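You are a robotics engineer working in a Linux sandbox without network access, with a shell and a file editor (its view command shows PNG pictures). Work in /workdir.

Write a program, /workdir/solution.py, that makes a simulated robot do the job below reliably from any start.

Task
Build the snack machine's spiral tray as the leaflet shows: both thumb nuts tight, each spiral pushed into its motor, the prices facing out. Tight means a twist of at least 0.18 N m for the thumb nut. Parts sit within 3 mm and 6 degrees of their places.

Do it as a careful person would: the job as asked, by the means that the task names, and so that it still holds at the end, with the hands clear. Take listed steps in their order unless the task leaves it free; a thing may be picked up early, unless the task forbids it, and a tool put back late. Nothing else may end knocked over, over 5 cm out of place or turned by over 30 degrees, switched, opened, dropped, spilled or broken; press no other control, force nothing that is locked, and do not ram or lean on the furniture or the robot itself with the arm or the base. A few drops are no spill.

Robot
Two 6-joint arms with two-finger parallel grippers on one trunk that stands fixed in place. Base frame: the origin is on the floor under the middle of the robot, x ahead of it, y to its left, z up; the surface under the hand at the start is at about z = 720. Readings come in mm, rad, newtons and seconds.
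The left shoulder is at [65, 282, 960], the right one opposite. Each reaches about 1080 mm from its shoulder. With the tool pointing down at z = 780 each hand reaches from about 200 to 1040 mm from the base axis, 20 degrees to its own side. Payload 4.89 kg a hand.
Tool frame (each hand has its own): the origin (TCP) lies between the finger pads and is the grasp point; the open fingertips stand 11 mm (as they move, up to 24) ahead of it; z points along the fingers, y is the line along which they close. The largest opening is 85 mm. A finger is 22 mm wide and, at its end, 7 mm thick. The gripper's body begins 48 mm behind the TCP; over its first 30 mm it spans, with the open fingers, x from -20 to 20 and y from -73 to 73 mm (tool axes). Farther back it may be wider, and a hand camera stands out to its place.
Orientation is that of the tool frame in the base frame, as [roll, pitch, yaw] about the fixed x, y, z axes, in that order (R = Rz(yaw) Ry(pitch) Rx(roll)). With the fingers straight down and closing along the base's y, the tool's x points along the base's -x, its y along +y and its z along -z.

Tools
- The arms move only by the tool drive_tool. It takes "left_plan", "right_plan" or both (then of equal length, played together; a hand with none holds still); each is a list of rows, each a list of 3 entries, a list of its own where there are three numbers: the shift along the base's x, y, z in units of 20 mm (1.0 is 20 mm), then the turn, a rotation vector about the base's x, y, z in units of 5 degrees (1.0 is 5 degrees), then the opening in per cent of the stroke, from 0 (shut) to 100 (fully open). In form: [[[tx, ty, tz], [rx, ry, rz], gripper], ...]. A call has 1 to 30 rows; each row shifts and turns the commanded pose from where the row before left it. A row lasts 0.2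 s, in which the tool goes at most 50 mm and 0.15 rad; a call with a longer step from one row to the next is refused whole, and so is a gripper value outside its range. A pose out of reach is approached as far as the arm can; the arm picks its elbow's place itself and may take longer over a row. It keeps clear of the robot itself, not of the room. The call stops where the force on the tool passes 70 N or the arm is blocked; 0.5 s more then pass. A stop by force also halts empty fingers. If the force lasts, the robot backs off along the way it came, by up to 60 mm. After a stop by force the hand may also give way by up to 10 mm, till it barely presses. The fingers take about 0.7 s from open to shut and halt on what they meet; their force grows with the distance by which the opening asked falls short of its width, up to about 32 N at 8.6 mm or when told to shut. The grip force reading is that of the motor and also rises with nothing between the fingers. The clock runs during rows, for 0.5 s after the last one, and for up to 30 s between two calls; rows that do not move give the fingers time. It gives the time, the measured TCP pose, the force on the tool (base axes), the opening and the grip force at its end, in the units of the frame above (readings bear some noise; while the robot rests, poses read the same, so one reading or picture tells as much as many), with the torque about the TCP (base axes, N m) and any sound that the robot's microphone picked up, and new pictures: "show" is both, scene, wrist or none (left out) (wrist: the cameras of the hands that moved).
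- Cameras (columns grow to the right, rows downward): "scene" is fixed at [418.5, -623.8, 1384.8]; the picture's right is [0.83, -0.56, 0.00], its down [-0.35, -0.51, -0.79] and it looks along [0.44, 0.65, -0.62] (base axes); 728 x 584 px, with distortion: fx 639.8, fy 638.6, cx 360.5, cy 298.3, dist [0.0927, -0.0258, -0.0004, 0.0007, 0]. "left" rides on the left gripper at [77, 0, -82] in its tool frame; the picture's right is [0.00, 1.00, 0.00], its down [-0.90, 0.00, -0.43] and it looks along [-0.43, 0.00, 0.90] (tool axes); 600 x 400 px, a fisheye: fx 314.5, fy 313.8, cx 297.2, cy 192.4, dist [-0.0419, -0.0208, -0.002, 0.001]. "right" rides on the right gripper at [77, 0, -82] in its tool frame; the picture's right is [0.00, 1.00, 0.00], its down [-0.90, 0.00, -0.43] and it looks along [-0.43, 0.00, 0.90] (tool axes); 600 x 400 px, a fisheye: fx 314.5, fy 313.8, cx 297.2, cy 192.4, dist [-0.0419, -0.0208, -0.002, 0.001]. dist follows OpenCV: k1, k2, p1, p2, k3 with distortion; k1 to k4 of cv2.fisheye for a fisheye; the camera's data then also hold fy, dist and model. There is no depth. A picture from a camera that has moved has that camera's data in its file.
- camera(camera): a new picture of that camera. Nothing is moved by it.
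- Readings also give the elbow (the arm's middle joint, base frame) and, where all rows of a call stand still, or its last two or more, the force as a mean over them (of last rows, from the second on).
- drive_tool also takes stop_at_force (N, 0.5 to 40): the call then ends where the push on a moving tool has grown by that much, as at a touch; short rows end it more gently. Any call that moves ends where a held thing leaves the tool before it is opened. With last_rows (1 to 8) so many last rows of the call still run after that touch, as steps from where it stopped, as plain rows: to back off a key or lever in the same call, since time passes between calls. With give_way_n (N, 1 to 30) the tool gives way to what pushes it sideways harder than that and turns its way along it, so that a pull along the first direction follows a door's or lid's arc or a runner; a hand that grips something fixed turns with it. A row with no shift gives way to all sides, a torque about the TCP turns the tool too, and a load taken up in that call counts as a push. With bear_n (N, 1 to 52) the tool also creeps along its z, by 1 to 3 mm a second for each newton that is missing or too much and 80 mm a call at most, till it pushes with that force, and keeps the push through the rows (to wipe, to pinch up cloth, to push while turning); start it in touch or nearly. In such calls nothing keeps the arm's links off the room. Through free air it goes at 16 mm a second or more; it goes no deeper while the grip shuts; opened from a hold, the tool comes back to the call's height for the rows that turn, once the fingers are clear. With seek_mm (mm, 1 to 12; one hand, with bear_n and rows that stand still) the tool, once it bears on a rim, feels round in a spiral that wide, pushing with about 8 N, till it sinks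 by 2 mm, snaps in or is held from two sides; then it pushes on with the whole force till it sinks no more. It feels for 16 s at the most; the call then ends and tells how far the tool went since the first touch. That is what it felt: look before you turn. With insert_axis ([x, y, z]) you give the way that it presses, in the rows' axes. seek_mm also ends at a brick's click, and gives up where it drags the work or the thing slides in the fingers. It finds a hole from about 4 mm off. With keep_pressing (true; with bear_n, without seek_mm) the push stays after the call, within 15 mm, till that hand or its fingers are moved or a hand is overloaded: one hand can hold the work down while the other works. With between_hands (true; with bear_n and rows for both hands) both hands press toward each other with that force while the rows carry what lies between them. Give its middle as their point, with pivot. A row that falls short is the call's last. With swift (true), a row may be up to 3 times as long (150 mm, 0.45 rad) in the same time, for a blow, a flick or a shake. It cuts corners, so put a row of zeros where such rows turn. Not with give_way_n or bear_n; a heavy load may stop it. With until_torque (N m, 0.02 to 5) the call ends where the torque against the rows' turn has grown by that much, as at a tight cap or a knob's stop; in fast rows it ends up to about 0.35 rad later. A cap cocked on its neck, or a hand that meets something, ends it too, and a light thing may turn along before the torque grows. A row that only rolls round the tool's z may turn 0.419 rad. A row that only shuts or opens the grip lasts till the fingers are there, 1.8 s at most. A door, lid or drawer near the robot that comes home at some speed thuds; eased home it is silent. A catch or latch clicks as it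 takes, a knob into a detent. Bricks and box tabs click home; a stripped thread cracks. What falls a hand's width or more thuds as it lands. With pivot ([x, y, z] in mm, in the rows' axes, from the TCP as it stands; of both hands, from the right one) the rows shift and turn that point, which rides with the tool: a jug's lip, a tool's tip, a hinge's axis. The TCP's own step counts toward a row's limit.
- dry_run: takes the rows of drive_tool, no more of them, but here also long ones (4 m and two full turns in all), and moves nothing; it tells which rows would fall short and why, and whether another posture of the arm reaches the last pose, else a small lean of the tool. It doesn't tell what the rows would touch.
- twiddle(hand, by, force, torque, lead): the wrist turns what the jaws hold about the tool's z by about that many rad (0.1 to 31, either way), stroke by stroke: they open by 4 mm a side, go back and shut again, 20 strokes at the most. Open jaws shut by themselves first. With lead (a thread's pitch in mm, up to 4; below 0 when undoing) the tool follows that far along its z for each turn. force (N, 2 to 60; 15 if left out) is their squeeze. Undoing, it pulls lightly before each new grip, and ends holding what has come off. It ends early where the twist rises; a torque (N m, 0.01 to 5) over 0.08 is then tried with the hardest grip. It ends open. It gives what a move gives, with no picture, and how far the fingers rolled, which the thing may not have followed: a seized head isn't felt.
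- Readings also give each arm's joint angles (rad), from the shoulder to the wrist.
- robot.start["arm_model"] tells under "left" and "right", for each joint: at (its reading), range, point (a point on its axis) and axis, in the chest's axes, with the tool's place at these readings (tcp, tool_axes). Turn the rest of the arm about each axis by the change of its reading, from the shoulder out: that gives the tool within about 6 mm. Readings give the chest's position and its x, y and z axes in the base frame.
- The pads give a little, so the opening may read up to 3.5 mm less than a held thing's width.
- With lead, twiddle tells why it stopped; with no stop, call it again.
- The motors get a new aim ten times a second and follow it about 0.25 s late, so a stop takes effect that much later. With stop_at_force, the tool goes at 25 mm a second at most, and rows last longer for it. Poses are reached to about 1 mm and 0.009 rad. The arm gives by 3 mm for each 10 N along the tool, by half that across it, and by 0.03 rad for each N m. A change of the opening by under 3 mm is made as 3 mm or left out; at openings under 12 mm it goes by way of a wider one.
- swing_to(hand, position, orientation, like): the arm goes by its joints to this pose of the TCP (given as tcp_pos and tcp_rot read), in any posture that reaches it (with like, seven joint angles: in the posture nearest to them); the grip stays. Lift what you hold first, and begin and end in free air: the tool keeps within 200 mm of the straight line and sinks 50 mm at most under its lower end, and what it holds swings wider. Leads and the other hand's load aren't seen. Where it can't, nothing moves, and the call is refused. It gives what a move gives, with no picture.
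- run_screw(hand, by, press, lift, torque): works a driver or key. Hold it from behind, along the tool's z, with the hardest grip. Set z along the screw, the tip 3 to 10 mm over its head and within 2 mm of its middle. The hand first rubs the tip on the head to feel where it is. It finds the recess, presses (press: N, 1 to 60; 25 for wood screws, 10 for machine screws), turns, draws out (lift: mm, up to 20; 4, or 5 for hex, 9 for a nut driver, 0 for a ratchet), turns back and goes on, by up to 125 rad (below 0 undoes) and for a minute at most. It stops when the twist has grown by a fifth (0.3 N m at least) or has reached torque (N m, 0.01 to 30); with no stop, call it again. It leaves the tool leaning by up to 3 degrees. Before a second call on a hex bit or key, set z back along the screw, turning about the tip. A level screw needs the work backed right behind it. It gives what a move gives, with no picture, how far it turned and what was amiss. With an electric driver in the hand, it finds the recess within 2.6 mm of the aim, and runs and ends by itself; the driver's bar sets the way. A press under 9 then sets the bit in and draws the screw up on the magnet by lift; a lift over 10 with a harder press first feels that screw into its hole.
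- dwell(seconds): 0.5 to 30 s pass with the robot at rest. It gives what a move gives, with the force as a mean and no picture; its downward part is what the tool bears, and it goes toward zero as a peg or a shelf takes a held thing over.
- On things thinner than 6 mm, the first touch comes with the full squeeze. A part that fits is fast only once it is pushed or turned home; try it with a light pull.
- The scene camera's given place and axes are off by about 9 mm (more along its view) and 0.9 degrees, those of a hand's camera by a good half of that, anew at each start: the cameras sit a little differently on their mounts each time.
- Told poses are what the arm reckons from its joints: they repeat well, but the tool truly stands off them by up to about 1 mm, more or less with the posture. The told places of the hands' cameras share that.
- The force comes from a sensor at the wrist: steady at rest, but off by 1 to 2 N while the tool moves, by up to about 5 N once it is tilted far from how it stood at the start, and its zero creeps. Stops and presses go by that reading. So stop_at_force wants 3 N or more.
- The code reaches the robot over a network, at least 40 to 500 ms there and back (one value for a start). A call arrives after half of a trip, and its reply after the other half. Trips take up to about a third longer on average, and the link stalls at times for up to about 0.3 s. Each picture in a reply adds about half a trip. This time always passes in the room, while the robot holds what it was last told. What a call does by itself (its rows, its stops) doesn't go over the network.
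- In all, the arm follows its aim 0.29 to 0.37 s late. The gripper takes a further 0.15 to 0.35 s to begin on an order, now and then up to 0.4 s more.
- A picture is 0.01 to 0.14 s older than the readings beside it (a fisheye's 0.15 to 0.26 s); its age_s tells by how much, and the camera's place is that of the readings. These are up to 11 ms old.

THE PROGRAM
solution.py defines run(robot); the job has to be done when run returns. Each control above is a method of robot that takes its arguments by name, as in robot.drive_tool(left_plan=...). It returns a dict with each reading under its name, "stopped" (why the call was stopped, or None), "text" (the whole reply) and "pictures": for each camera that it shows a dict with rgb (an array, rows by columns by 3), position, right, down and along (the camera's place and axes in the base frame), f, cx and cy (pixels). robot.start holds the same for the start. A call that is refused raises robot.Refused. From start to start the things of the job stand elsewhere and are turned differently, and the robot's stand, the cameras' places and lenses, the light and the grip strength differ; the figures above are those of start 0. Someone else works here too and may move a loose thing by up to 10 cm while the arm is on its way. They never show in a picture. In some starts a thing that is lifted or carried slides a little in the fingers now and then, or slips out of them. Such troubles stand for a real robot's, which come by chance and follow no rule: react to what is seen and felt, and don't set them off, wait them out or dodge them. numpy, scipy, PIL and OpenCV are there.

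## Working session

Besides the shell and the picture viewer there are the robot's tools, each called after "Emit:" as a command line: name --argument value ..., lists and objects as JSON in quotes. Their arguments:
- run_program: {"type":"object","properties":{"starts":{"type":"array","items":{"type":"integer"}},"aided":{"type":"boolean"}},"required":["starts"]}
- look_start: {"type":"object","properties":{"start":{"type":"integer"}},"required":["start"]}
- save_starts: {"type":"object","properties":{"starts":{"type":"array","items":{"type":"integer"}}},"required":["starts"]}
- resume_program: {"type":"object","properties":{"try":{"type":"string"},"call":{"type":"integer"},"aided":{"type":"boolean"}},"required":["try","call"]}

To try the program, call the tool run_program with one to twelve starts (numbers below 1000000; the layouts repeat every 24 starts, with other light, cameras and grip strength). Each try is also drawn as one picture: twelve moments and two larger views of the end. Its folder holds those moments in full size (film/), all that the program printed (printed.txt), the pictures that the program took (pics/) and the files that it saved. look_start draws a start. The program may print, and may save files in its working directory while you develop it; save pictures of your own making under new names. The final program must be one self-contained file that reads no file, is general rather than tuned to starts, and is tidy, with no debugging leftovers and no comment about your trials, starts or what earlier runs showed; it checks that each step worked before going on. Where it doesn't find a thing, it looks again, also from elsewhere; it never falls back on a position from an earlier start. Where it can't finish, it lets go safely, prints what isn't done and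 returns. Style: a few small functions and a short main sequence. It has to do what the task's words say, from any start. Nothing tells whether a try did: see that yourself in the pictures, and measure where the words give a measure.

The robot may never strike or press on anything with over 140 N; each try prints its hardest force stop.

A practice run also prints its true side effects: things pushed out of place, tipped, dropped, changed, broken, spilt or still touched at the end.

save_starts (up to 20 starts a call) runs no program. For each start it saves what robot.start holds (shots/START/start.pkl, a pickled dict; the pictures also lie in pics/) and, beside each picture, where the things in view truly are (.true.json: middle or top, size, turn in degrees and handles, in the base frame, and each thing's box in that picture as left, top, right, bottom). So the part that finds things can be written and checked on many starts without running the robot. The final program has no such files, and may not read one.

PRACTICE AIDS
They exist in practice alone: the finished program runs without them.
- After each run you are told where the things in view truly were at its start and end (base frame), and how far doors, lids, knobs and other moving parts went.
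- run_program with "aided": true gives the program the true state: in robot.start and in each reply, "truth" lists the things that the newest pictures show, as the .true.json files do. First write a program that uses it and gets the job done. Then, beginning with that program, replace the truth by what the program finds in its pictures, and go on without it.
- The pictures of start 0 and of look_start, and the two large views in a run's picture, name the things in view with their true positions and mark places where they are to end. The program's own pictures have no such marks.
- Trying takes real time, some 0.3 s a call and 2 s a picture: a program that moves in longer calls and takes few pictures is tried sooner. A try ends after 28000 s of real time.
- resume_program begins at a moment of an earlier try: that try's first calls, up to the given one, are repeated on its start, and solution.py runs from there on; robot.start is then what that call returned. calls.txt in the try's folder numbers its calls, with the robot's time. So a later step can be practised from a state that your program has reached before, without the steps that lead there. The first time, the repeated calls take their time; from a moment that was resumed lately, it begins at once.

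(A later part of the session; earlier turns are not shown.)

```bash
cd /workdir; grep -v '^    ' runs/016_start0/printed.txt | grep -v 'settle\|read stopped in row' | cut -c1-210 | sed -n '22,100p'
```

```text
 186 c82 p28 === install motor [ 95.  112.5  34. ]
 197 c86 p30 examine (motor[ 600.  -230.3  746.5] y-157.3 up1.00, 0.63) moved [-0.  -0.5 -1.   0.  -0.1 -0.4]
 197 c86 p30 plan hop 0.9 left w28 goal[ 95.  112.5  34. ] y0 tilt 0 at [-0.   0.  25.5] 
 201 c88 p31  above 0.56 [-0.1  0.6  0.  -0.  -0.  -0. ]
 206 c90 p31 feel [ -0.  -0. -32.] left -0.8 F [-0.4  0.4  0.4] M [-7. -7.  2.] gap 37.4 
 207 c91 p31 jaws gap 28.0 F [-0.5  0.4  0.2] 
 216 c94 p32 sight mot 0.58 [-0.1  0.2 -0.  -0.   0.  -0. ]; mot 0.69 [ 0.   0.3 -4.   0.1  1.2 -0.1]; tra 0.83 [-0.2 -1.4  0.9 -0.2  0.2 -0. ] 
 218 c96 p33 sight mot 0.57 [-0.1 -0.2 -0.   0.   0.  -0. ]; mot 0.73 [-0.4 -0.2 -1.9  0.  -1.5 -0. ]; tra 0.80 [ 0.5  0.9  0.7 -0.1 -0.  -0. ] 
 223 c98 p33 feel [ -0.  -0. -22.] left 6.2 F [-0.3 -0.2  1. ] M [ 2. -5.  1.] gap 28.0 
 241 c105 p35 tray tra 0.75 [-0.1  0.3 -0.4 -0.1 -0.  -0.1] tray[695.8 137.1 719.6] y1.2 up1.00
 241 c105 p35 examine (motor[788.8 251.3 752.4] y1.2 up1.00, 0.52) moved [ 0.4 -0.2 -1.1  0.  -0.   0. ]
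 241 c105 p35 === install motor [95.  37.5 34. ]
 257 c110 p37 examine (motor[ 880.8 -302.6  747.1] y53.5 up1.00, 0.56) moved [ 0.5  0.4 -0.6  0.  -0.1 -0.3]
 257 c110 p37 plan hop 1.9 right w28 goal[95.  37.5 34. ] y0 tilt 15 at [ 0.  -3.8 27.6] 
 261 c112 p38  above 0.55 [-0.2  0.4  0.  -0.  -0.   0.4]
 268 c116 p38 feel [ -0.   -0.  -31.7] left 0.0 F [0.5 0.  0.6] M [-2.  8.  1.] gap 37.1 
 270 c117 p38 jaws gap 28.0 F [0.5 0.5 0.3] 
Looking again: the right arm did not arrive (stopped in row 5 (right hand): the held thing left the tool; the commanded pose is now the measured one).
 310 c143 p49 tray tra 0.78 [-0.   0.2  0.6  0.1 -0.   0. ] tray[695.7 137.2 720.6] y1.2 up1.00
 331 c152 p53 survey 
 376 c157 p55 examine (motor[1000.7 -279.2  747.1] y-50.5 up1.00, 0.65) moved [ 1.1  0.8 -0.7 -0.  -0.   0.2]
 376 c157 p55 plan hop 2.0 right w28 goal[95.  37.5 34. ] y0 tilt 15 at [ 0.  -3.7 27.6] 
 383 c159 p56  above 0.64 [-1.  -0.4  0.   0.  -0.   0.4]
 389 c162 p56 feel [ -0.   -0.  -32.2] left 0.2 F [0.1 0.5 0.2] M [-8.  3. -1.] gap 36.8 
 390 c163 p56 jaws gap 28.0 F [-0.7  0.7  0.8] 
 397 c166 p57 sight mot 0.65 [ 0. -0. -0.  0. -0. -0.]; mot 0.76 [ 0.4 -0.  -1.3 -0.   1.5  0. ]; tra 0.82 [-0.3  1.1 -0.6 -0.1 -0.  -0. ] 
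 400 c168 p58 sight mot 0.60 [-0.  -0.4 -0.   0.   0.  -0.1]; mot 0.73 [ 0.4 -0.5 -1.7  0.   1.8 -0. ]; tra 0.78 [ 0.1 -0.5  0.1 -0.1 -0.1 -0. ] 
 410 c174 p58 feel [ -0.   -0.  -22.4] left 4.6 F [0.5 0.4 0.9] M [-8.  7.  4.] gap 28.0 
 430 c181 p60 tray tra 0.72 [ 0.1 -0.8 -0.1 -0.  -0.1  0.1] tray[695.8 137.1 719.9] y1.2 up1.00
 430 c181 p60 examine (motor[789.8 176.3 753. ] y1.1 up1.00, 0.54) moved [-0.1 -0.2 -1.   0.  -0.  -0.1]
 430 c181 p60 === install motor [ 95.  -37.5  34. ]
 441 c186 p62 examine (motor[ 744.9 -338.5  747.2] y116.2 up1.00, 0.68) moved [ 0.1  0.2 -0.4 -0.  -0.1  0.5]
 441 c186 p62 plan hop 1.2 right w28 goal[ 95.  -37.5  34. ] y0 tilt 15 at [-0.  -3.8 27.6] 
 444 c188 p63  above 0.58 [-0.4 -0.3  0.   0.  -0.  -0.2]
 451 c192 p63 feel [ -0.   -0.  -31.8] left 0.5 F [ 0.1 -0.8  0.6] M [10.  1. -1.] gap 36.8 
 453 c193 p63 jaws gap 28.0 F [ 0.  -0.9  1.1] 
 460 c196 p64 sight mot 0.43 [-0.   1.1 -0.  -0.   0.  -0. ]; mot 0.63 [ 0.5  0.9  2.8  0.   0.8 -0. ]; ..11..; tra 0.80 [ 0.2  1.1  0.3 -0.1  0.  -0.1] 
 463 c198 p65 sight mot 0.73 [ 0.   0.1  0.   0.  -0.  -0. ]; mot 0.60 [ 1.3  0.2  0.5 -0.1  2.7  0. ]; tra 0.77 [ 0.4  0.2  0.2 -0.1 -0.  -0. ] 
 469 c201 p65 feel [ -0.  -0. -22.] left 5.7 F [0.5 0.9 1.5] M [-5.  7.  5.] gap 28.0 
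 488 c208 p67 tray tra 0.70 [-0.6 -0.6  0.1 -0.  -0.1  0.1] tray[695.7 137.8 720.1] y1.2 up1.00
 488 c208 p67 examine (motor[791.  102.1 753.3] y1.4 up1.00, 0.54) moved [-0.5 -0.3 -0.9  0.   0.   0.2]
 488 c208 p67 === install motor [  95.  -112.5   34. ]
 501 c212 p69 examine (motor[ 962.4 -356.5  742.5] y46.3 up0.00, 0.67) moved [ 0.3  0.1 -0.1  0.1 -0.   0.6]
 501 c212 p69 plan hop 10.7 right w28 goal[ -45. -112.   29.] y-135 tilt 15 at [ 0.  22.6 -3.7] [84s]
 534 c214 p70  above 0.65 [ 0.4  0.2  0.  -0.   0.  -0.2]
 540 c217 p70 feel [ -0.   -0.  -32.1] left -0.7 F [-0.3 -0.4 -0.5] M [ 2. -5.  5.] gap 36.8 
 541 c218 p70 jaws gap 28.0 F [ 0.5  0.4 -0.6] 
Looking again: the right arm did not arrive (stopped in row 5 (right hand): the held thing left the tool; the commanded pose is now the measured one).
 584 c245 p81 tray tra 0.72 [ 0.1 -0.5  0.6  0.1 -0.1 -0.1] tray[695.9 137.3 720.6] y1.2 up1.00
 615 c255 p85 survey 
 655 c260 p87 examine (motor[ 987.  -323.4  733.8] y71.0 up-0.00, 0.58) moved [ 0.2  0.3  0.1  0.  -0.  -0.2]
 655 c260 p87 plan hop 18.2 right w56 goal[-45.   0.  20.] y-90 tilt 15 at [-9.9 -2.8  0. ] [77s]
 691 c262 p88  above 0.58 [-0.6  0.2  0.   0.  -0.  -0.3]
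 700 c267 p88 feel [ -0.   -0.  -32.3] left 0.3 F [0.8 1.2 1. ] M [-21.  15.   4.] gap 65.1 
 702 c268 p88 jaws gap 56.0 F [0.7 0.6 1.6] 
Looking again: the right arm did not arrive (stopped in row 9 (right hand): the held thing left the tool; the commanded pose is now the measured one).
 745 c295 p99 tray tra 0.74 [-0.  -0.   0.9  0.2 -0.1  0. ] tray[695.8 137.3 720.9] y1.2 up1.00
 780 c305 p103 survey 
 824 c310 p105 examine (motor[ 899.8 -334.4  733.3] y-17.5 up0.00, 0.55) moved [ 0.  -0.  -0.4 -0.  -0.1 -0. ]
 824 c310 p105 plan hop 9.3 right w46 goal[-45. 112.  34.] y45 tilt 45 at [-11.1   0.    8.9] [4s]
 834 c312 p106  above 0.51 [ 0.3  0.5  0.  -0.   0.  -0.1]
 844 c318 p106 feel [ -0.   -0.  -31.9] left 0.6 F [1.4 0.6 2.6] M [-32.  12.  17.] gap 54.9 
 846 c319 p106 jaws gap 45.8 F [1.  0.7 2.5] 
 856 c323 p107 sight mot 0.70 [-0.3  0.5 -0.  -0.   0.   0. ]; mot 0.60 [-0.6  0.5  2.9 -0.   8.2  0. ]; tra 0.56 [ 0.2  1.1  1.1 -0.1 -0.1  0.1] 
 859 c325 p108 sight mot 0.54 [-0.4  0.  -0.   0.   0.1 -0. ]; mot 0.75 [-1.5  0.1 -1.1 -0.  -4.   0. ]; tra 0.72 [-0.6  0.1  0.8  0.  -0.2 -0.3] 
 862 c327 p108 feel [-0. -0. -9.] left 7.4 F [0.5 0.7 2.8] M [-14.  21.   1.] gap 45.8 
 877 c333 p110 tray tra 0.75 [ 0.2 -0.4  0.2 -0.1 -0.1  0.1] tray[695.6 138.1 720.2] y1.2 up1.00
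 877 c333 p110 examine (motor[646.4 247.1 753.2] y45.9 up1.00, 0.46) moved [-1.9 -2.2 -0.8  0.1 -0.  -0.3]
 877 c333 p110 plan hop 0.9 left w28 goal[  95.  -112.5   34. ] y0 tilt 0 at [ 0.  -0.1 25.5] 
 886 c336 p111  above 0.53 [-0.  -0.9  0.  -0.   0.  -0.6]
 896 c342 p111 feel [ -0.   -0.  -32.2] left -0.9 F [-0.1 -0.3 -0.1] M [ 3. -3.  0.] gap 37.4 
 897 c343 p111 jaws gap 28.0 F [-0.4  0.   0.3] 
 903 c346 p112 sight mot 0.61 [ 0.   0.1 -0.   0.   0.   0. ]; mot 0.58 [-0.8  0.3 -0.2  0.1  3.6  0. ]; tra 0.80 [ 0.  -0.7 -0.1  0.   0.   0.1] 
 905 c348 p113 sight mot 0.63 [ 0.   0.3 -0.  -0.   0.   0. ]; mot 0.71 [ 0.7  0.3 -1.   0.   0.7  0. ]; tra 0.73 [ 0.3 -0.2  0.1  0.1  0.   0. ] 
 911 c351 p113 feel [ -0.   -0.  -21.7] left 5.5 F [-0.2  0.   0.9] M [-7. -1.  1.] gap 28.0 
 926 c357 p115 tray tra 0.69 [ 2.1 -0.2  0.4 -0.1  0.4 -0.1] tray[698.  137.  720.4] y1.2 up1.00
 926 c357 p115 examine (motor[793.2  26.9 752.7] y1.4 up1.00, 0.53) moved [-2.4  0.3 -1.3  0.  -0.   0.2]
 926 c357 p115 plan hop 0.9 right w28 goal[  95.  -112.5   34. ] y0 tilt 0 at [-0.1 -0.  25.6] 
 936 c360 p116  above 0.56 [-0.3  0.   0.  -0.  -0.   0.4]
```

```bash
cd /workdir; ls; ls dev runs; wc -l dev/p*.py; cat dev/build.sh
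```

```text
dev
pics
runs
shots
solution.py
start0
dev:
ba.py
build.sh
cam.py
corr0.npy
corr1.npy
corr2.npy
exp.sh
found0.pkl
found1.pkl
found10.pkl
found11.pkl
found13.pkl
found14.pkl
found16.pkl
found19.pkl
found2.pkl
found22.pkl
found3.pkl
found4.pkl
found9.pkl
geo.py
geo2.py
geo3.py
lib0.py
log.py
look1.py
mounts.pkl
mounts_old.pkl
o1.py
p1_shapes.py
p2_vision.py
p3_arms.py
p4_job.py
rv.py
sheet.py
t_cal.py
t_det.py
tv.py

runs:
003_start0
004_start0
005_start0
006_start0
007_start1
007_start10
007_start11
007_start13
007_start14
007_start16
007_start19
007_start2
007_start22
007_start3
007_start4
007_start9
008_start0
009_start0
010_start0
011_start0
012_start0
013_start0
014_start0
015_start0
016_start0
  311 dev/p1_shapes.py
  318 dev/p2_vision.py
  268 dev/p3_arms.py
  350 dev/p4_job.py
 1247 total
#!/bin/bash
cd /workdir; cat dev/p1_shapes.py dev/p2_vision.py dev/p3_arms.py dev/p4_job.py > solution.py
[ "$1" = final ] || cat dev/log.py "$@" >> solution.py
python -c "import solution"
```

```bash
cd /workdir; cat dev/p1_shapes.py dev/p2_vision.py
```

```text
"""Builds the snack machine's spiral tray with two arms and their hand cameras.

Lengths are in mm and poses are 4 x 4 matrices in the base frame. The tray's own frame has
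its origin under the tray's middle, x toward the motors and y toward the blue lane. A part's
frame lies in its middle and has the tray's axes once the part is fitted.
"""
from dataclasses import dataclass, field
from itertools import chain, islice, pairwise, product

import cv2
import numpy as np
from numpy.linalg import inv, norm
from scipy.optimize import least_squares
from scipy.spatial.transform import Rotation

# ---------------------------------------------------------------- geometry

TABLE = 720.0
X, Y, Z = AXES = np.eye(3)


def pose(at=(0, 0, 0), yaw=0.0, pitch=0.0, roll=0.0):
    """A pose from a place and three angles in degrees."""
    matrix = np.eye(4)
    matrix[:3, :3] = Rotation.from_euler('xyz', [roll, pitch, yaw], degrees=True).as_matrix()
    matrix[:3, 3] = at
    return matrix


def apply(frame, points):
    return np.asarray(points) @ frame[:3, :3].T + frame[:3, 3]


def nudged(frame, step, axes=AXES):
    """The frame shifted by step[:3] and turned about its origin by step[3:] (rad)."""
    out = frame.copy()
    out[:3, 3] += axes @ step[:3]
    out[:3, :3] = Rotation.from_rotvec(axes @ step[3:]).as_matrix() @ frame[:3, :3]
    return out


def offset(start, end):
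    """The step for which nudged(start, step) is end."""
    turn = Rotation.from_matrix(end[:3, :3] @ start[:3, :3].T).as_rotvec()
    return np.r_[end[:3, 3] - start[:3, 3], turn]


def raised(frame, height):
    return pose((0, 0, height)) @ frame


def unit(vectors):
    return vectors / (norm(vectors, axis=-1, keepdims=True) + 1e-9)


def box(x, y, z):
    """An axis-aligned box from its three ranges, as its low and high corner."""
    return np.sort(np.array([x, y, z], float)).T


def block(size, at=(0, 0, 0)):
    return np.array(at, float) + np.outer([-0.5, 0.5], size)


def corners(boxes):
    return np.array([corner for b in boxes for corner in product(*b.T)])


def skin(boxes, spacing=4.0):
    """Points spread over the faces of the boxes."""
    found = []
    for low, high in boxes:
        lines = [np.linspace(a, b, int((b - a) / spacing) + 2) for a, b in zip(low, high)]
        grid = np.stack(np.meshgrid(*lines), -1).reshape(-1, 3)
        found.append(grid[((grid == low) | (grid == high)).any(1)])
    return np.vstack(found)


def distance(points, boxes):
    """How far the nearest of the points is from the boxes."""
    outside = np.maximum(boxes[:, :1] - points, points - boxes[:, 1:]).clip(0)
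    return np.sqrt((outside ** 2).sum(-1).min(initial=np.inf))


def shaded(eye, points, boxes):
    """Which of the points the boxes hide from the eye."""
    rays = points - eye + 1e-6
    cuts = (boxes[:, :, None] - eye) / rays
    enter, leave = cuts.min(1).max(-1), cuts.max(1).min(-1)
    return ((enter < leave) & (leave > 0) & (enter < 1 - 2 / norm(rays, axis=1))).any(0)


# ---------------------------------------------------------------- what the things look like

def edge(points, tangents, face, side=None, sign=0, shift=0.0, fillet=0.0):
    """Edge samples: place, direction, the normals of the two faces that meet there, whether the
    face on the left is the lighter (1) or darker (-1) side, a sideways shift and the rounding."""
    vectors = [points, unit(tangents), face, face if side is None else side]
    columns = [np.broadcast_to(v, points.shape) for v in vectors]
    return np.column_stack(columns + [np.full(len(points), v) for v in (sign, shift, fillet)])


def line(start, end, face, side=None, spacing=4.0, **details):
    start, end = np.array(start, float), np.array(end, float)
    count = max(3, int(norm(end - start) / spacing) - 1)
    share = np.arange(1, count + 1)[:, None] / (count + 1)
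    return edge(start + share * (end - start), end - start, face, side, **details)


def oblong(middle, along, across, sign=0):
    """The outline of a rectangle with these sides that faces along x across."""
    ring = [middle + (a * along + b * across) / 2 for a, b in ((-1, -1), (1, -1), (1, 1), (-1, 1))]
    face = unit(np.cross(along, across))
    return np.vstack([line(ring[i - 1], ring[i], face, sign=sign) for i in range(4)])


def circle(middle, face, radius, sign=0, rim=False, count=16):
    """A circle on a face; a rim also shows from the side."""
    angle = np.linspace(0, 2 * np.pi, count, endpoint=False)[:, None]
    out = np.cos(angle) * Y + np.sin(angle) * np.cross(face, Y)
    return edge(middle + radius * out, np.cross(face, out), face, out if rim else None, sign)


def cuboid(size, fillet, spacing=4.0):
    half = np.diag(size / 2 - 0.29 * fillet)
    return np.vstack([line(a * half[i - 1] + b * half[i - 2] - half[i],
                           a * half[i - 1] + b * half[i - 2] + half[i],
                           a * AXES[i - 1], b * AXES[i - 2], spacing, fillet=fillet)
                      for i, a, b in product(range(3), (-1, 1), (-1, 1))])


def coil():
    """Both borders of the outer half of the spiral's wire."""
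    x = np.arange(-70, 64, 1.3)
    angle = 2 * np.pi * x / 24.3
    out = np.column_stack([0 * x, np.cos(angle), np.sin(angle)])
    points = 23 * out + np.outer(x, X)
    return np.vstack([edge(points, np.gradient(points, axis=0), out, shift=s) for s in (-1.3, 1.3)])


def patch(middle, along, across, count=4):
    """Colour samples over a rectangle: place and normal."""
    share = np.linspace(-0.5, 0.5, count)
    face = unit(np.cross(along, across))
    return np.array([np.r_[middle + a * along + b * across, face] for a, b in product(share, share)])


def sides(size, faces):
    """Colour samples over those faces of a cuboid that are given by their normals."""
    return np.vstack([patch(face * size / 2, 0.7 * np.roll(face, 1) * size,
                            0.7 * np.roll(abs(face), 2) * size) for face in faces])


def dots(samples):
    return samples[:, [0, 1, 2, 6, 7, 8]]


UPRIGHT, ON_BACK, ON_SIDE = pose(), pose(pitch=90), pose(roll=90)
FLIPS = UPRIGHT, pose(yaw=180), pose(roll=180), pose(pitch=180)


@dataclass(eq=False)
class Kind:
    name: str
    size: np.ndarray
    edges: np.ndarray
    paint: list               # (colour, samples) pairs
    rests: tuple = (UPRIGHT,)  # the ways it can lie
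    looks: tuple = FLIPS      # poses that are easily mistaken for each other
    twins: tuple = (UPRIGHT,)  # turns in which it fits just as well
    boxes: np.ndarray = None  # the room it takes, if not its size
    sketch: tuple = None      # level and edges to search by, if not those of its top
    yaws: tuple = (0, 180)    # the turns to search
    rack: float = 0.0         # height of its foot in its rack
    holder: float = 0.0       # how high a rack or slot hides it when upright
    bites: tuple = ()         # how far the fingers may reach down it, best first
    depth: float = 0.0        # how far it sinks into its seat

    def __post_init__(self):
        self.boxes = np.array([block(self.size)] if self.boxes is None else self.boxes)
        self.skin = skin(self.boxes, 3 if len(self.boxes) < 4 else 4 if self.size[1] < 400 else 14)

    def half_height(self, frame):
        return 25 if self is SPIRAL else abs(frame[2, :3]) @ self.size / 2


LANES = {'blue': 112.5, 'purple': 37.5, 'orange': -37.5, 'green': -112.5}
CLIPS, STUDS = (75, 0, -75), (75, -75)
FLOOR = 6.0


def tray_kind():
    edges, paint = [], [('slate', patch(np.array([-10, 0, FLOOR]), 100 * X, 270 * Y, 8))]
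    boxes = [box((-116, 115), (-156, 156), (0, FLOOR))]

    def socket(x, y, top, length, width):
        middle = np.array([x, y, top])
        edges.append(oblong(middle, (length + 5.1) * X, (width + 5.1) * Y, 1))
        edges.append(oblong(middle, length * X, width * Y, -1))
        boxes.append(block((length + 5.1, width + 5.1, top), (x, y, top / 2)))

    for colour, y in LANES.items():
        socket(95, y, 19, 29.2, 47.2)
        socket(-108, y, 16, 6.2, 53.2)
        label = np.array([-84.7, y, FLOOR])
        edges.append(oblong(label, 12 * X, 56 * Y))
        paint.append((colour, patch(label, 8 * X, 52 * Y)))
    for y, (closed, opened) in product(CLIPS, ((63.1, 48.6), (-87.1, -72.6))):
        boxes.append(box((closed, opened), (y - 5.1, y + 5.1), (0, 23)))
        low, high = sorted((closed, opened))
        for side, sign in ((-5.1, 1), (-2.6, -1), (2.6, 1), (5.1, -1)):
            edges.append(line((low, y + side, 23), (high, y + side, 23), Z, sign=sign))
    for y in (-154.5, 154.5):
        boxes.append(block((231, 3, 28), (-0.5, y, 14)))
        edges.append(line((-112, y - 1.5 * np.sign(y), 27.5), (112, y - 1.5 * np.sign(y), 27.5), Z, spacing=8))
    for y in STUDS:
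        boxes += [block((14, 14, 62), (95, y, 31)), block((6, 6, 86), (95, y, 43))]
    edges = np.vstack(edges)
    return Kind('tray', np.array([231, 312, 0]), edges[abs(edges[:, 0]) < 112], paint, looks=(UPRIGHT,),
                boxes=boxes, sketch=(FLOOR, edges), yaws=(0, 360))


def leaflet_kind():
    up, foot = np.array([0.47, 0, 0.883]), 4.5 * Z
    plan = foot + 46 * up - 103.5 * Y
    edges = [oblong(foot + 148 * up, 296 * up, 420 * Y)[::3], oblong(plan, 70 * up, 93 * Y, -1)]
    paint = [('pale', patch(foot + 50 * up - 10 * Y, 70 * up, 60 * Y)), ('print', patch(plan, 55 * up, 75 * Y))]
    boxes = [box((x, x + 10), (-210, 210), (0, 24 + x * up[2] / up[0])) for x in range(0, 140, 10)]
    return Kind('leaflet', np.array([250, 420, 0]), np.vstack(edges), paint, boxes=boxes,
                looks=[pose(y * Y) for y in range(-60, 61, 10)],
                sketch=(4.5, line(foot - 210 * Y, foot + 210 * Y, Z, spacing=8)), yaws=(-30, 30))


def motor_kind():
    size, socket = np.array([28, 46, 56]), np.array([-14, 0, -2.8])
    edges = [cuboid(size, 2.2), circle(socket, -X, 11, -1), circle(socket, -X, 5.4, count=8),
             oblong(np.array([-14, 0, 19.1]), 8.5 * Z, 33 * Y, -1)]
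    edges += [circle(np.array([14, y, z]), X, 4.3, -1, count=8) for y in (-14.5, 14.5) for z in (-3.2, 20.2)]
    paint = [('pale', sides(size, [Y, -Y, Z, -Z])), ('red', dots(circle(socket, -X, 8.2))),
             ('pale', dots(circle(socket + 28 * X, X, 7)))]
    return Kind('motor', size, np.vstack(edges), paint, (UPRIGHT, ON_BACK, ON_SIDE), bites=(26, 16), depth=13)


def bar_kind():
    size = np.array([30, 270, 12])
    holes = [circle(y * Y + 5.5 * face, face, 3.7) for y in STUDS for face in (Z, -Z)]
    return Kind('bar', size, np.vstack([cuboid(size, 1.0, 7)] + holes), [('steel', sides(size, [Z, -Z]))],
                (UPRIGHT, ON_BACK), (UPRIGHT,), FLIPS, bites=(9.5,), depth=24)


def nut_kind():
    edges = [circle(7.5 * Z, Z, 13.8, rim=True, count=32), circle(7.5 * Z, Z, 3.2, count=10),
             circle(-2.5 * Z, -Z, 13.8, rim=True, count=32)]
    paint = [dots(circle(z * Z, np.sign(z) * Z, r)) for z, r in ((7.5, 6), (7.5, 11), (-2.5, 11))]
    return Kind('nut', np.array([28, 28, 15]), np.vstack(edges), [('black', np.vstack(paint))],
                looks=FLIPS[::2], twins=[pose(yaw=a) for a in range(0, 360, 45)], yaws=(0, 1),
                bites=(11,), depth=6)


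def spiral_kind():
    hub = [circle(76 * X, X, 24, rim=True, count=40), circle(70 * X, -X, 24, rim=True, count=40)]
    paint = np.vstack([patch(76 * X, 30 * Y, 24 * Z), patch(70 * X, 24 * Z, 30 * Y), patch(73 * X, 3 * X, 40 * Y)])
    wires = np.vstack([line((x, -20, 0), (x, 20, 0), Z, spacing=8) for x in range(-70, 66, 4)])
    looks = [pose(76 * X, yaw) @ pose(-76 * X, roll=roll) for yaw in (0, -8, 8) for roll in range(0, 360, 90)]
    kind = Kind('spiral', np.array([152, 50, 50]), np.vstack([coil()] + hub), [('black', paint)], looks=looks,
                boxes=[block((152, 50, 22)), block((152, 38, 38)), block((152, 22, 50))],
                sketch=(0, wires), yaws=(0, 360), rack=6, bites=(31, 28))
    kind.skin = np.vstack([circle(x * X, X, 25 if x < 77 else 4.5, count=40)[:, :3] for x in range(-76, 93, 4)])
    return kind


def divider_kind():
    size = np.array([144, 4, 52])
    return Kind('divider', size, cuboid(size, 0.5, 6), [('steel', sides(size, [Y, -Y, Z, -Z]))],
                (UPRIGHT, ON_SIDE), (UPRIGHT,), FLIPS, rack=8, holder=27, bites=(14, 10), depth=17)


def tag_kind(colour):
    size, label = np.array([5, 52, 32]), np.array([-2.5, 0, 5.4])
    edges = [cuboid(size, 1.0), oblong(label, 18 * Z, 45 * Y, 1)]
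    paint = [(colour, sides(size, [Y, -Y, Z, -Z])), ('label', patch(label, 12 * Z, 40 * Y)),
             (colour, patch(label + 5 * X, 40 * Y, 12 * Z))]
    return Kind(colour + ' tag', size, np.vstack(edges), paint, (UPRIGHT, ON_BACK),
                rack=8, holder=19, bites=(16, 11), depth=10)


TRAY, LEAFLET, MOTOR, BAR = tray_kind(), leaflet_kind(), motor_kind(), bar_kind()
NUT, SPIRAL, DIVIDER = nut_kind(), spiral_kind(), divider_kind()
TAGS = {colour: tag_kind(colour) for colour in LANES}


@dataclass(eq=False)
class Thing:
    kind: Kind
    pose: np.ndarray


def fingertip(gap):
    """How far the fingertips stand ahead of the TCP."""
    return np.sqrt(57 ** 2 - (gap / 2 - 6.3) ** 2) - 33


def hand_boxes(gap):
    """The gripper with its camera, in the tool frame. The two pads come first."""
    tip, half = fingertip(gap), gap / 2
    finger = [(11, (half, half + 7), (tip - 37, tip)), (11, (half + 7, half + 13), (tip - 45, tip - 7)),
              (14, (half, half + 33), (tip - 65, tip - 42)), (19, (10, 75), (-100, tip - 65))]
    return np.array([box((-x, x), side * np.array(y), z) for x, y, z in finger for side in (1, -1)] + [
        box((-20, 20), (-30, 30), (-100, -48)), box((-56, 40), (-40, 40), (-200, -86)),
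        box((40, 100), (-20, 20), (-120, -80))])


# ---------------------------------------------------------------- seeing

# Log of red over green, of blue over green and of green, against the table top: middle, spread.
COLOURS = {'pale': ((0, 0.03, 0.05), (0.08, 0.08, 0.5)), 'steel': ((-0.04, 0.11, 0.05), (0.06, 0.06, 0.7)),
           'slate': ((-0.09, 0.15, -0.3), (0.06, 0.07, 0.4)), 'black': ((0.05, -0.02, -1.3), (0.3, 0.35, 0.35)),
           'print': ((0, 0.05, -0.6), (0.15, 0.15, 0.5)), 'label': ((0, 0.03, -0.35), (0.14, 0.14, 0.7)),
           'wood': ((0.26, -0.5, -0.65), (0.06, 0.13, 0.6)), 'red': ((0.6, -0.05, -0.9), (0.3, 0.15, 0.5)),
           'blue': ((-0.45, 0.47, -0.6), (0.3, 0.2, 0.5)), 'purple': ((0.5, 0.48, -0.85), (0.2, 0.2, 0.5)),
           'orange': ((0.48, -0.55, -0.3), (0.09, 0.3, 0.5)), 'green': ((-0.58, -0.2, -0.25), (0.25, 0.15, 0.5))}


def likeness(shades, colour):
    middle, spread = np.float32(COLOURS[colour])
    return np.exp(-0.5 * (((shades - middle) / spread) ** 2).sum(-1))


def sample(image, pixels):
    pixels = np.float32(pixels)
    return cv2.remap(image, pixels[..., 0], pixels[..., 1], cv2.INTER_CUBIC, borderMode=cv2.BORDER_REPLICATE)


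class Shot:
    """A picture of a hand camera. The mount is the camera's true pose in its told frame."""

    def __init__(self, picture, tool, gap, mount):
< truncated lines 338-346 >
... > 4.4)
        self.shades = shades - np.median(shades[top] if top.any() else shades[200], axis=0)

    def project(self, points):
        local = (points - self.camera[:3, 3]) @ self.camera[:3, :3]
        radius = norm(local[..., :2], axis=-1, keepdims=True) + 1e-9
        angle = np.arctan2(radius, local[..., 2:]).clip(0, 1.3)
        return local[..., :2] / radius * angle * np.polyval(self.lens, angle ** 2) * self.focal + self.centre

    def sees(self, points, things=()):
        """Which points are in the picture and hidden neither by the fingers nor by the things."""
        eye, pixels = self.camera[:3, 3], self.project(points)
        seen = ((pixels > 3) & (pixels < np.array(self.rgb.shape[1::-1]) - 4)).all(1)
        seen &= norm((pixels - self.centre) / self.focal, axis=1) < 0.93
        for frame, boxes in [(self.tool, self.fingers)] + [(t.pose, t.kind.boxes) for t in things]:
            back = inv(frame)
            seen[seen] = ~shaded(apply(back, eye), apply(back, points[seen]), boxes)
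        return seen

    def shows(self, thing, places, normals, others):
        """Which samples on the thing are in view: one of their faces must face the camera."""
        points = apply(thing.pose, places)
        faces = normals.reshape(len(points), -1, 3) @ thing.pose[:3, :3].T
        shown = ((unit(self.camera[:3, 3] - points)[:, None] * faces).sum(2) > 0.15).any(1)
        if thing.kind.holder and abs(thing.pose[2, 2]) > 0.9:
            shown &= points[:, 2] > TABLE + thing.kind.holder
        shown[shown] = self.sees(points[shown], others)
        return shown, points[shown]


def rounded(samples, eye):
    """Where the edge samples show: a rounded edge's outline shifts with the point of view."""
    rays, middle = unit(eye - samples[:, :3]), unit(samples[:, 6:9] + samples[:, 9:12])
    outline = unit(np.cross(samples[:, 3:6], rays))
    outline *= np.sign((outline * middle).sum(1, keepdims=True))
    inner = ((rays * samples[:, 6:9]).sum(1) > 0.1) & ((rays * samples[:, 9:12]).sum(1) > 0.1)
    return samples[:, :3] + samples[:, 14:] * (outline - middle) * ~inner[:, None]


def edge_marks(shot, thing, others, slack):
    """Searches the picture across each visible edge sample of the thing.

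    Returns how the samples move in the picture as the thing does, the offsets searched, the
    strength of an edge at each offset, and how far off an edge may be, all in pixels.
    """
    samples = thing.kind.edges[shot.shows(thing, thing.kind.edges[:, :3], thing.kind.edges[:, 6:12], others)[0]]
    if not len(samples):
        return None
    points = apply(thing.pose, rounded(samples, apply(inv(thing.pose), shot.camera[:3, 3])))
    pixels = shot.project(points)
    flow = np.stack([shot.project(points + 0.1 * axis) - pixels for axis in AXES], 2) * 10
    along = unit(np.einsum('nij,nj->ni', flow, samples[:, 3:6] @ thing.pose[:3, :3].T))
    left = along[:, ::-1] * [1, -1]
    scale = shot.focal[0] / norm(points - shot.camera[:3, 3], axis=1)
    pixels += left * (samples[:, 13] * scale)[:, None]
    grain = max(1, scale.mean() / GRAIN)
    reach = np.ceil(2 * slack * scale.mean() / grain + 3)
    steps = grain * np.arange(-reach, reach + 0.1, 0.5)
    rows = pixels[:, None] + steps[:, None] * left[:, None]
    profile = sum(sample(shot.rgb, rows + k * along[:, None]) for k in (-1.5, 0, 1.5)) / 3
    slope = (profile[:, 2:] - profile[:, :-2]) / (profile[:, 1:-1].mean(2, keepdims=True) + 60)
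    rise = norm(slope, axis=2) * (slope.sum(2) * samples[:, 12:13] >= 0)
    before, here, after = rise[:, :-2], rise[:, 1:-1], rise[:, 2:]
    strength = ((here > before) & (here >= after)) * here ** 2 / (here ** 2 + 0.03 ** 2)
    places = steps[2:-2] + grain * (0.25 * (after - before) / (2 * here - before - after + 1e-9)).clip(-0.25, 0.25)
    push = np.einsum('ni,nij->nj', left, flow)
    motion = np.hstack([push, np.cross(points - thing.pose[:3, 3], push)])
    return motion, places, strength, np.hypot(slack * scale, 0.8 * grain)[:, None]


GRAIN = 1.8


def fit(shots, thing, spread, others=(), slack=3.0, axes=AXES):
    """Lays the thing's edges on the pictures, starting up to slack mm off.

    The spread says how freely it may shift (mm) and turn (rad) along and about the axes.
    Returns the fitted thing and the share of its edges that the pictures bear out.
    """
    step, firmness, share = np.zeros(6), np.array(spread, float) ** -2, 0.0
    for width in slack * np.array([1, 0.5, 0.2, 0]):
        here = Thing(thing.kind, nudged(thing.pose, step, axes))
        marks = [m for shot in shots if (m := edge_marks(shot, here, others, width)) is not None]
        if sum(len(m[0]) for m in marks) < 12:
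            return thing, 0.0
        move = np.zeros(6)
        for _ in range(4):
            matrix, vector, found = np.diag(firmness), -firmness * step, []
            for motion, places, strength, tolerance in marks:
                motion = motion @ np.kron(np.eye(2), axes)
                weight = strength * np.exp(-0.5 * ((places - (motion @ move)[:, None]) / tolerance) ** 2)
                mass = weight.sum(1) + 0.2
                matrix += motion.T * (weight.sum(1) / mass) @ motion
                vector += motion.T @ ((weight * places).sum(1) / mass)
                found.append(weight.max(1))
            move = np.linalg.solve(matrix, vector)
        step, found = step + move, np.concatenate(found)
        share = found.sum() / (len(found) + 10)
    return Thing(thing.kind, nudged(thing.pose, step, axes)), share


def paint_match(shots, thing, others=()):
    """How well the pictures show the thing's colours, from 0 to 1."""
    scores, weights = [], []
    for colour, samples in thing.kind.paint:
        shown = [(shot, shot.shows(thing, samples[:, :3], samples[:, 3:], others)[1]) for shot in shots]
        shades = [sample(shot.shades, shot.project(seen)[None])[0] for shot, seen in shown if len(seen)]
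        if shades:
            scores.append(likeness(np.vstack(shades), colour).mean())
            weights.append(min(sum(map(len, shades)), 16))
    return np.exp(np.average(np.log(np.add(scores, 0.02)), weights=weights)) if scores else 0.0


CELL = 1.5
WORK_AREA = box((490, 1200), (-510, 800), (0, 0))


class Overview:
    """The shots redrawn as plans of an area, each plan for things at one height."""

    def __init__(self, shots, area=WORK_AREA):
        self.shots, self.plans = shots, {}
        self.grid = np.stack(np.meshgrid(*[np.arange(*span, CELL) for span in area.T[:2]], [TABLE]), -1)[:, :, 0]

    def plan(self, height):
        """Edges (as complex numbers, with their direction doubled) and shades at that height."""
        if height not in self.plans:
            points, size = self.grid + height * Z, self.grid.shape[1::-1]
            layers, coarse = [], points[::4, ::4]
            for shot in self.shots:
                rays = shot.camera[:3, 3] - coarse
                seen = shot.sees(coarse.reshape(-1, 3)).reshape(coarse.shape[:2])
                weight = cv2.resize(np.float32(seen * (200 * rays[..., 2] / (rays ** 2).sum(2)) ** 2), size)
                pixels = cv2.resize(np.float32(shot.project(points[::2, ::2])), None, fx=2, fy=2)
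                pixels = cv2.warpAffine(pixels, np.array([[1, 0, -0.5], [0, 1, -0.5]]), size)
                tone = np.log(sample(shot.rgb, pixels).clip(0) + 60)
                slope = cv2.Sobel(tone, -1, 1, 0, scale=0.125) + 1j * cv2.Sobel(tone, -1, 0, 1, scale=0.125)
                edges = (slope ** 2).sum(2)
                layers.append((weight, edges / (abs(edges) + 0.03 ** 2), sample(shot.shades, pixels)))
            total = sum(layer[0] for layer in layers) + 0.02
            self.plans[height] = [(weight / total, edges, shades) for weight, edges, shades in layers]
        return self.plans[height]

    def colour(self, height, colour):
        return sum(weight * likeness(shades, colour) for weight, _, shades in self.plan(height))

    def guesses(self, kind, rest, others=()):
        """Yields the likeliest things of a kind that lie in that way, clear of the others."""
        level, edges = kind.sketch or (kind.half_height(rest), kind.edges)
        middle = kind.half_height(rest) + kind.rack * (rest is UPRIGHT)
        height, turn = round(middle + level), rest[:3, :3].T
        edges = np.hstack([edges[:, :3] @ turn, edges[:, 3:6] @ turn])
        edges = edges[(abs(edges[:, 2] - level) < 2.1) & (abs(edges[:, 5]) < 0.1)]
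        edges = edges[::len(edges) // 50 + 1]
        tops = [(colour, samples[(samples[:, 3:] @ turn)[:, 2] > 0.5, :3] @ turn) for colour, samples in kind.paint]
        tops = [(colour, top) for colour, top in tops if len(top)]
        field = sum(weight * lines for weight, lines, _ in self.plan(height))
        images = [field.real, field.imag] + [self.colour(height, colour) for colour, _ in tops]
        radius = int(norm(kind.size) / 2 / CELL) + 10
        images = [np.pad(np.float32(image), radius) for image in images]
        stride = 1 + radius // 70
        grid, (rows, columns) = self.grid[::stride, ::stride] + middle * Z, field.shape
        best, yaws = np.full(grid.shape[:2], -9.0), np.zeros(grid.shape[:2])
        for yaw in np.arange(*kind.yaws, min(9, 150 * stride / radius)):
            spin, score = np.exp(1j * np.radians(yaw)), np.zeros(best.shape, np.float32)
            across = -((edges[:, 3] + 1j * edges[:, 4]) * spin) ** 2
            terms = [(edges, across.real), (edges, across.imag)] + [(top, np.ones(len(top))) for _, top in tops]
            for image, (points, values) in zip(images, terms):
                for spot, value in zip((points[:, 0] + 1j * points[:, 1]) * spin / CELL, values):
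                    row, column = radius + round(spot.imag), radius + round(spot.real)
                    score += np.float32(value / len(points)) * image[row:row + rows:stride, column:column + columns:stride]
            yaws[score > best], best = yaw, np.maximum(best, score)
        while best.max() > -9:
            cell = np.unravel_index(best.argmax(), best.shape)
            guess = Thing(kind, pose(grid[cell], yaws[cell]) @ rest)
            near = (abs(apply(inv(guess.pose), grid)) < 0.25 * kind.size + 5).all(2)
            best[near] = -9
            if not any(overlaps(guess, other) for other in others):
                yield guess


# How freely a fit may shift and turn a thing.
LYING, LEANING = (8, 8, 0.5, 0.002, 0.002, 0.15), (8, 8, 5, 0.1, 0.1, 0.15)
SURE, DOUBTFUL = 0.48, 0.33


def best_shots(shots, thing, others, count=5):
    """The shots that show the most of the thing, and largest."""
    def worth(shot):
        edges = thing.kind.edges[::3]
        points = shot.shows(thing, edges[:, :3], edges[:, 6:12], others)[1]
        return (norm(points - shot.camera[:3, 3], axis=1) ** -3).sum()
    return sorted(shots, key=worth)[-count:]


def judge(shots, thing, spread, others=(), slack=4.0):
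    """Fits the thing and scores the fit by its edges and its colours."""
    thing, share = fit(shots, thing, spread, others, slack)
    return thing, share * paint_match(shots, thing, others) ** 0.5


def identify(shots, guess, others):
    """Fits a thing near the guess, every way round. Returns the best fit and its score."""
    kind, shots = guess.kind, best_shots(shots, guess, others)
    spread = LEANING if kind is SPIRAL else LYING
    fits = [judge(shots, Thing(kind, guess.pose @ look), spread, others) for look in kind.looks]
    thing, score = max(fits, key=lambda f: f[1] * (0.8 if f[0].pose[2, 2] < -0.9 and kind is not SPIRAL else 1))
    leaning, better = judge(shots, thing, LEANING, others)
    return (leaning, better) if better > 1.12 * score else (thing, score)


def lies_on(tray, thing):
    return (abs(apply(inv(tray.pose), thing.pose[:3, 3])[:2]) < TRAY.size[:2] / 2).all()


def overlaps(thing, other):
    inner = apply(inv(other.pose) @ thing.pose, thing.kind.skin[::7] * 0.7)
    return other.kind is not TRAY and distance(inner, other.kind.boxes) == 0


def detect(overview, kind, count, others):
    """Up to that many things of a kind, the surest first. The tray is the first of the others."""
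    found, taken = [], list(others)
    guesses = (islice(overview.guesses(kind, rest, taken), 3 * count + 6) for rest in kind.rests)
    for guess in chain.from_iterable(guesses if count else []):
        if lies_on(others[0], guess):
            guess.pose[2, 3] = TABLE + FLOOR + kind.half_height(guess.pose)
        thing, score = identify(overview.shots, guess, others)
        found.append((thing, score))
        if score > SURE and not any(overlaps(thing, other) for other in taken):
            taken.append(thing)
        if len(taken) == len(others) + count:
            break
    kept = []
    for thing, score in sorted(found, key=lambda f: -f[1]):
        if score > DOUBTFUL and not any(overlaps(thing, other) for other in kept + others):
            kept.append(thing)
    return kept[:count]


def find_tray(shots):
    """The tray as the first shot that shows it well has it, or None."""
    for shot in sorted(shots, key=lambda shot: -likeness(shot.shades, 'slate').sum()):
        for guess in islice(Overview([shot]).guesses(TRAY, UPRIGHT), 3):
            tray, score = judge([shot], guess, (10, 10, 10, 0.01, 0.01, 0.05), slack=8)
            if score > DOUBTFUL:
                return tray
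    return None


def find_racks(overview, tray):
    """Points that fill the room of the wooden racks."""
    wood = np.uint8(overview.colour(8, 'wood') > 0.3)
    wood = cv2.morphologyEx(wood, cv2.MORPH_OPEN, np.ones((3, 3), np.uint8))
    points = overview.grid[::2, ::2][wood[::2, ::2] > 0]
    points = points[(abs(apply(inv(tray.pose), points))[:, :2] > TRAY.size[:2] / 2).any(1)]
    return np.vstack([points + 6 * Z, points + 16 * Z])


def calibrate(shots, tray):
    """The camera's mount from several shots of the tray, and the tray's pose."""
    points, guess = TRAY.edges[::5, :3], np.zeros(9)

    def split(values):
        return nudged(UPRIGHT, values[:6] * [1, 1, 1, 0.005, 0.005, 0.005]), nudged(
            tray.pose, np.r_[values[6:8], TABLE - tray.pose[2, 3], 0, 0, 0.005 * values[8]])

    def misses(values):
        mount, frame = split(values)
        for shot in shots:
            shot.camera = shot.told @ mount
        return np.concatenate([(shot.project(apply(frame, seen)) - pixels).ravel()
                               for shot, seen, pixels in sights] + [0.1 * values[:6]])

    for slack, lean in ((9, 0.001), (4, 0.002), (2, 0.01)):
        sights = []
        for shot in shots:
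            seen, share = fit([shot], Thing(TRAY, split(guess)[1]), (10, 10, 10, lean, lean, 0.03), slack=slack)
            shown = points[shot.sees(apply(seen.pose, points))]
            sights.append((shot, shown, shot.project(apply(seen.pose, shown))))
        guess = least_squares(misses, guess, loss='cauchy').x
        residual = misses(guess)
    return *split(guess), np.median(abs(residual))
```

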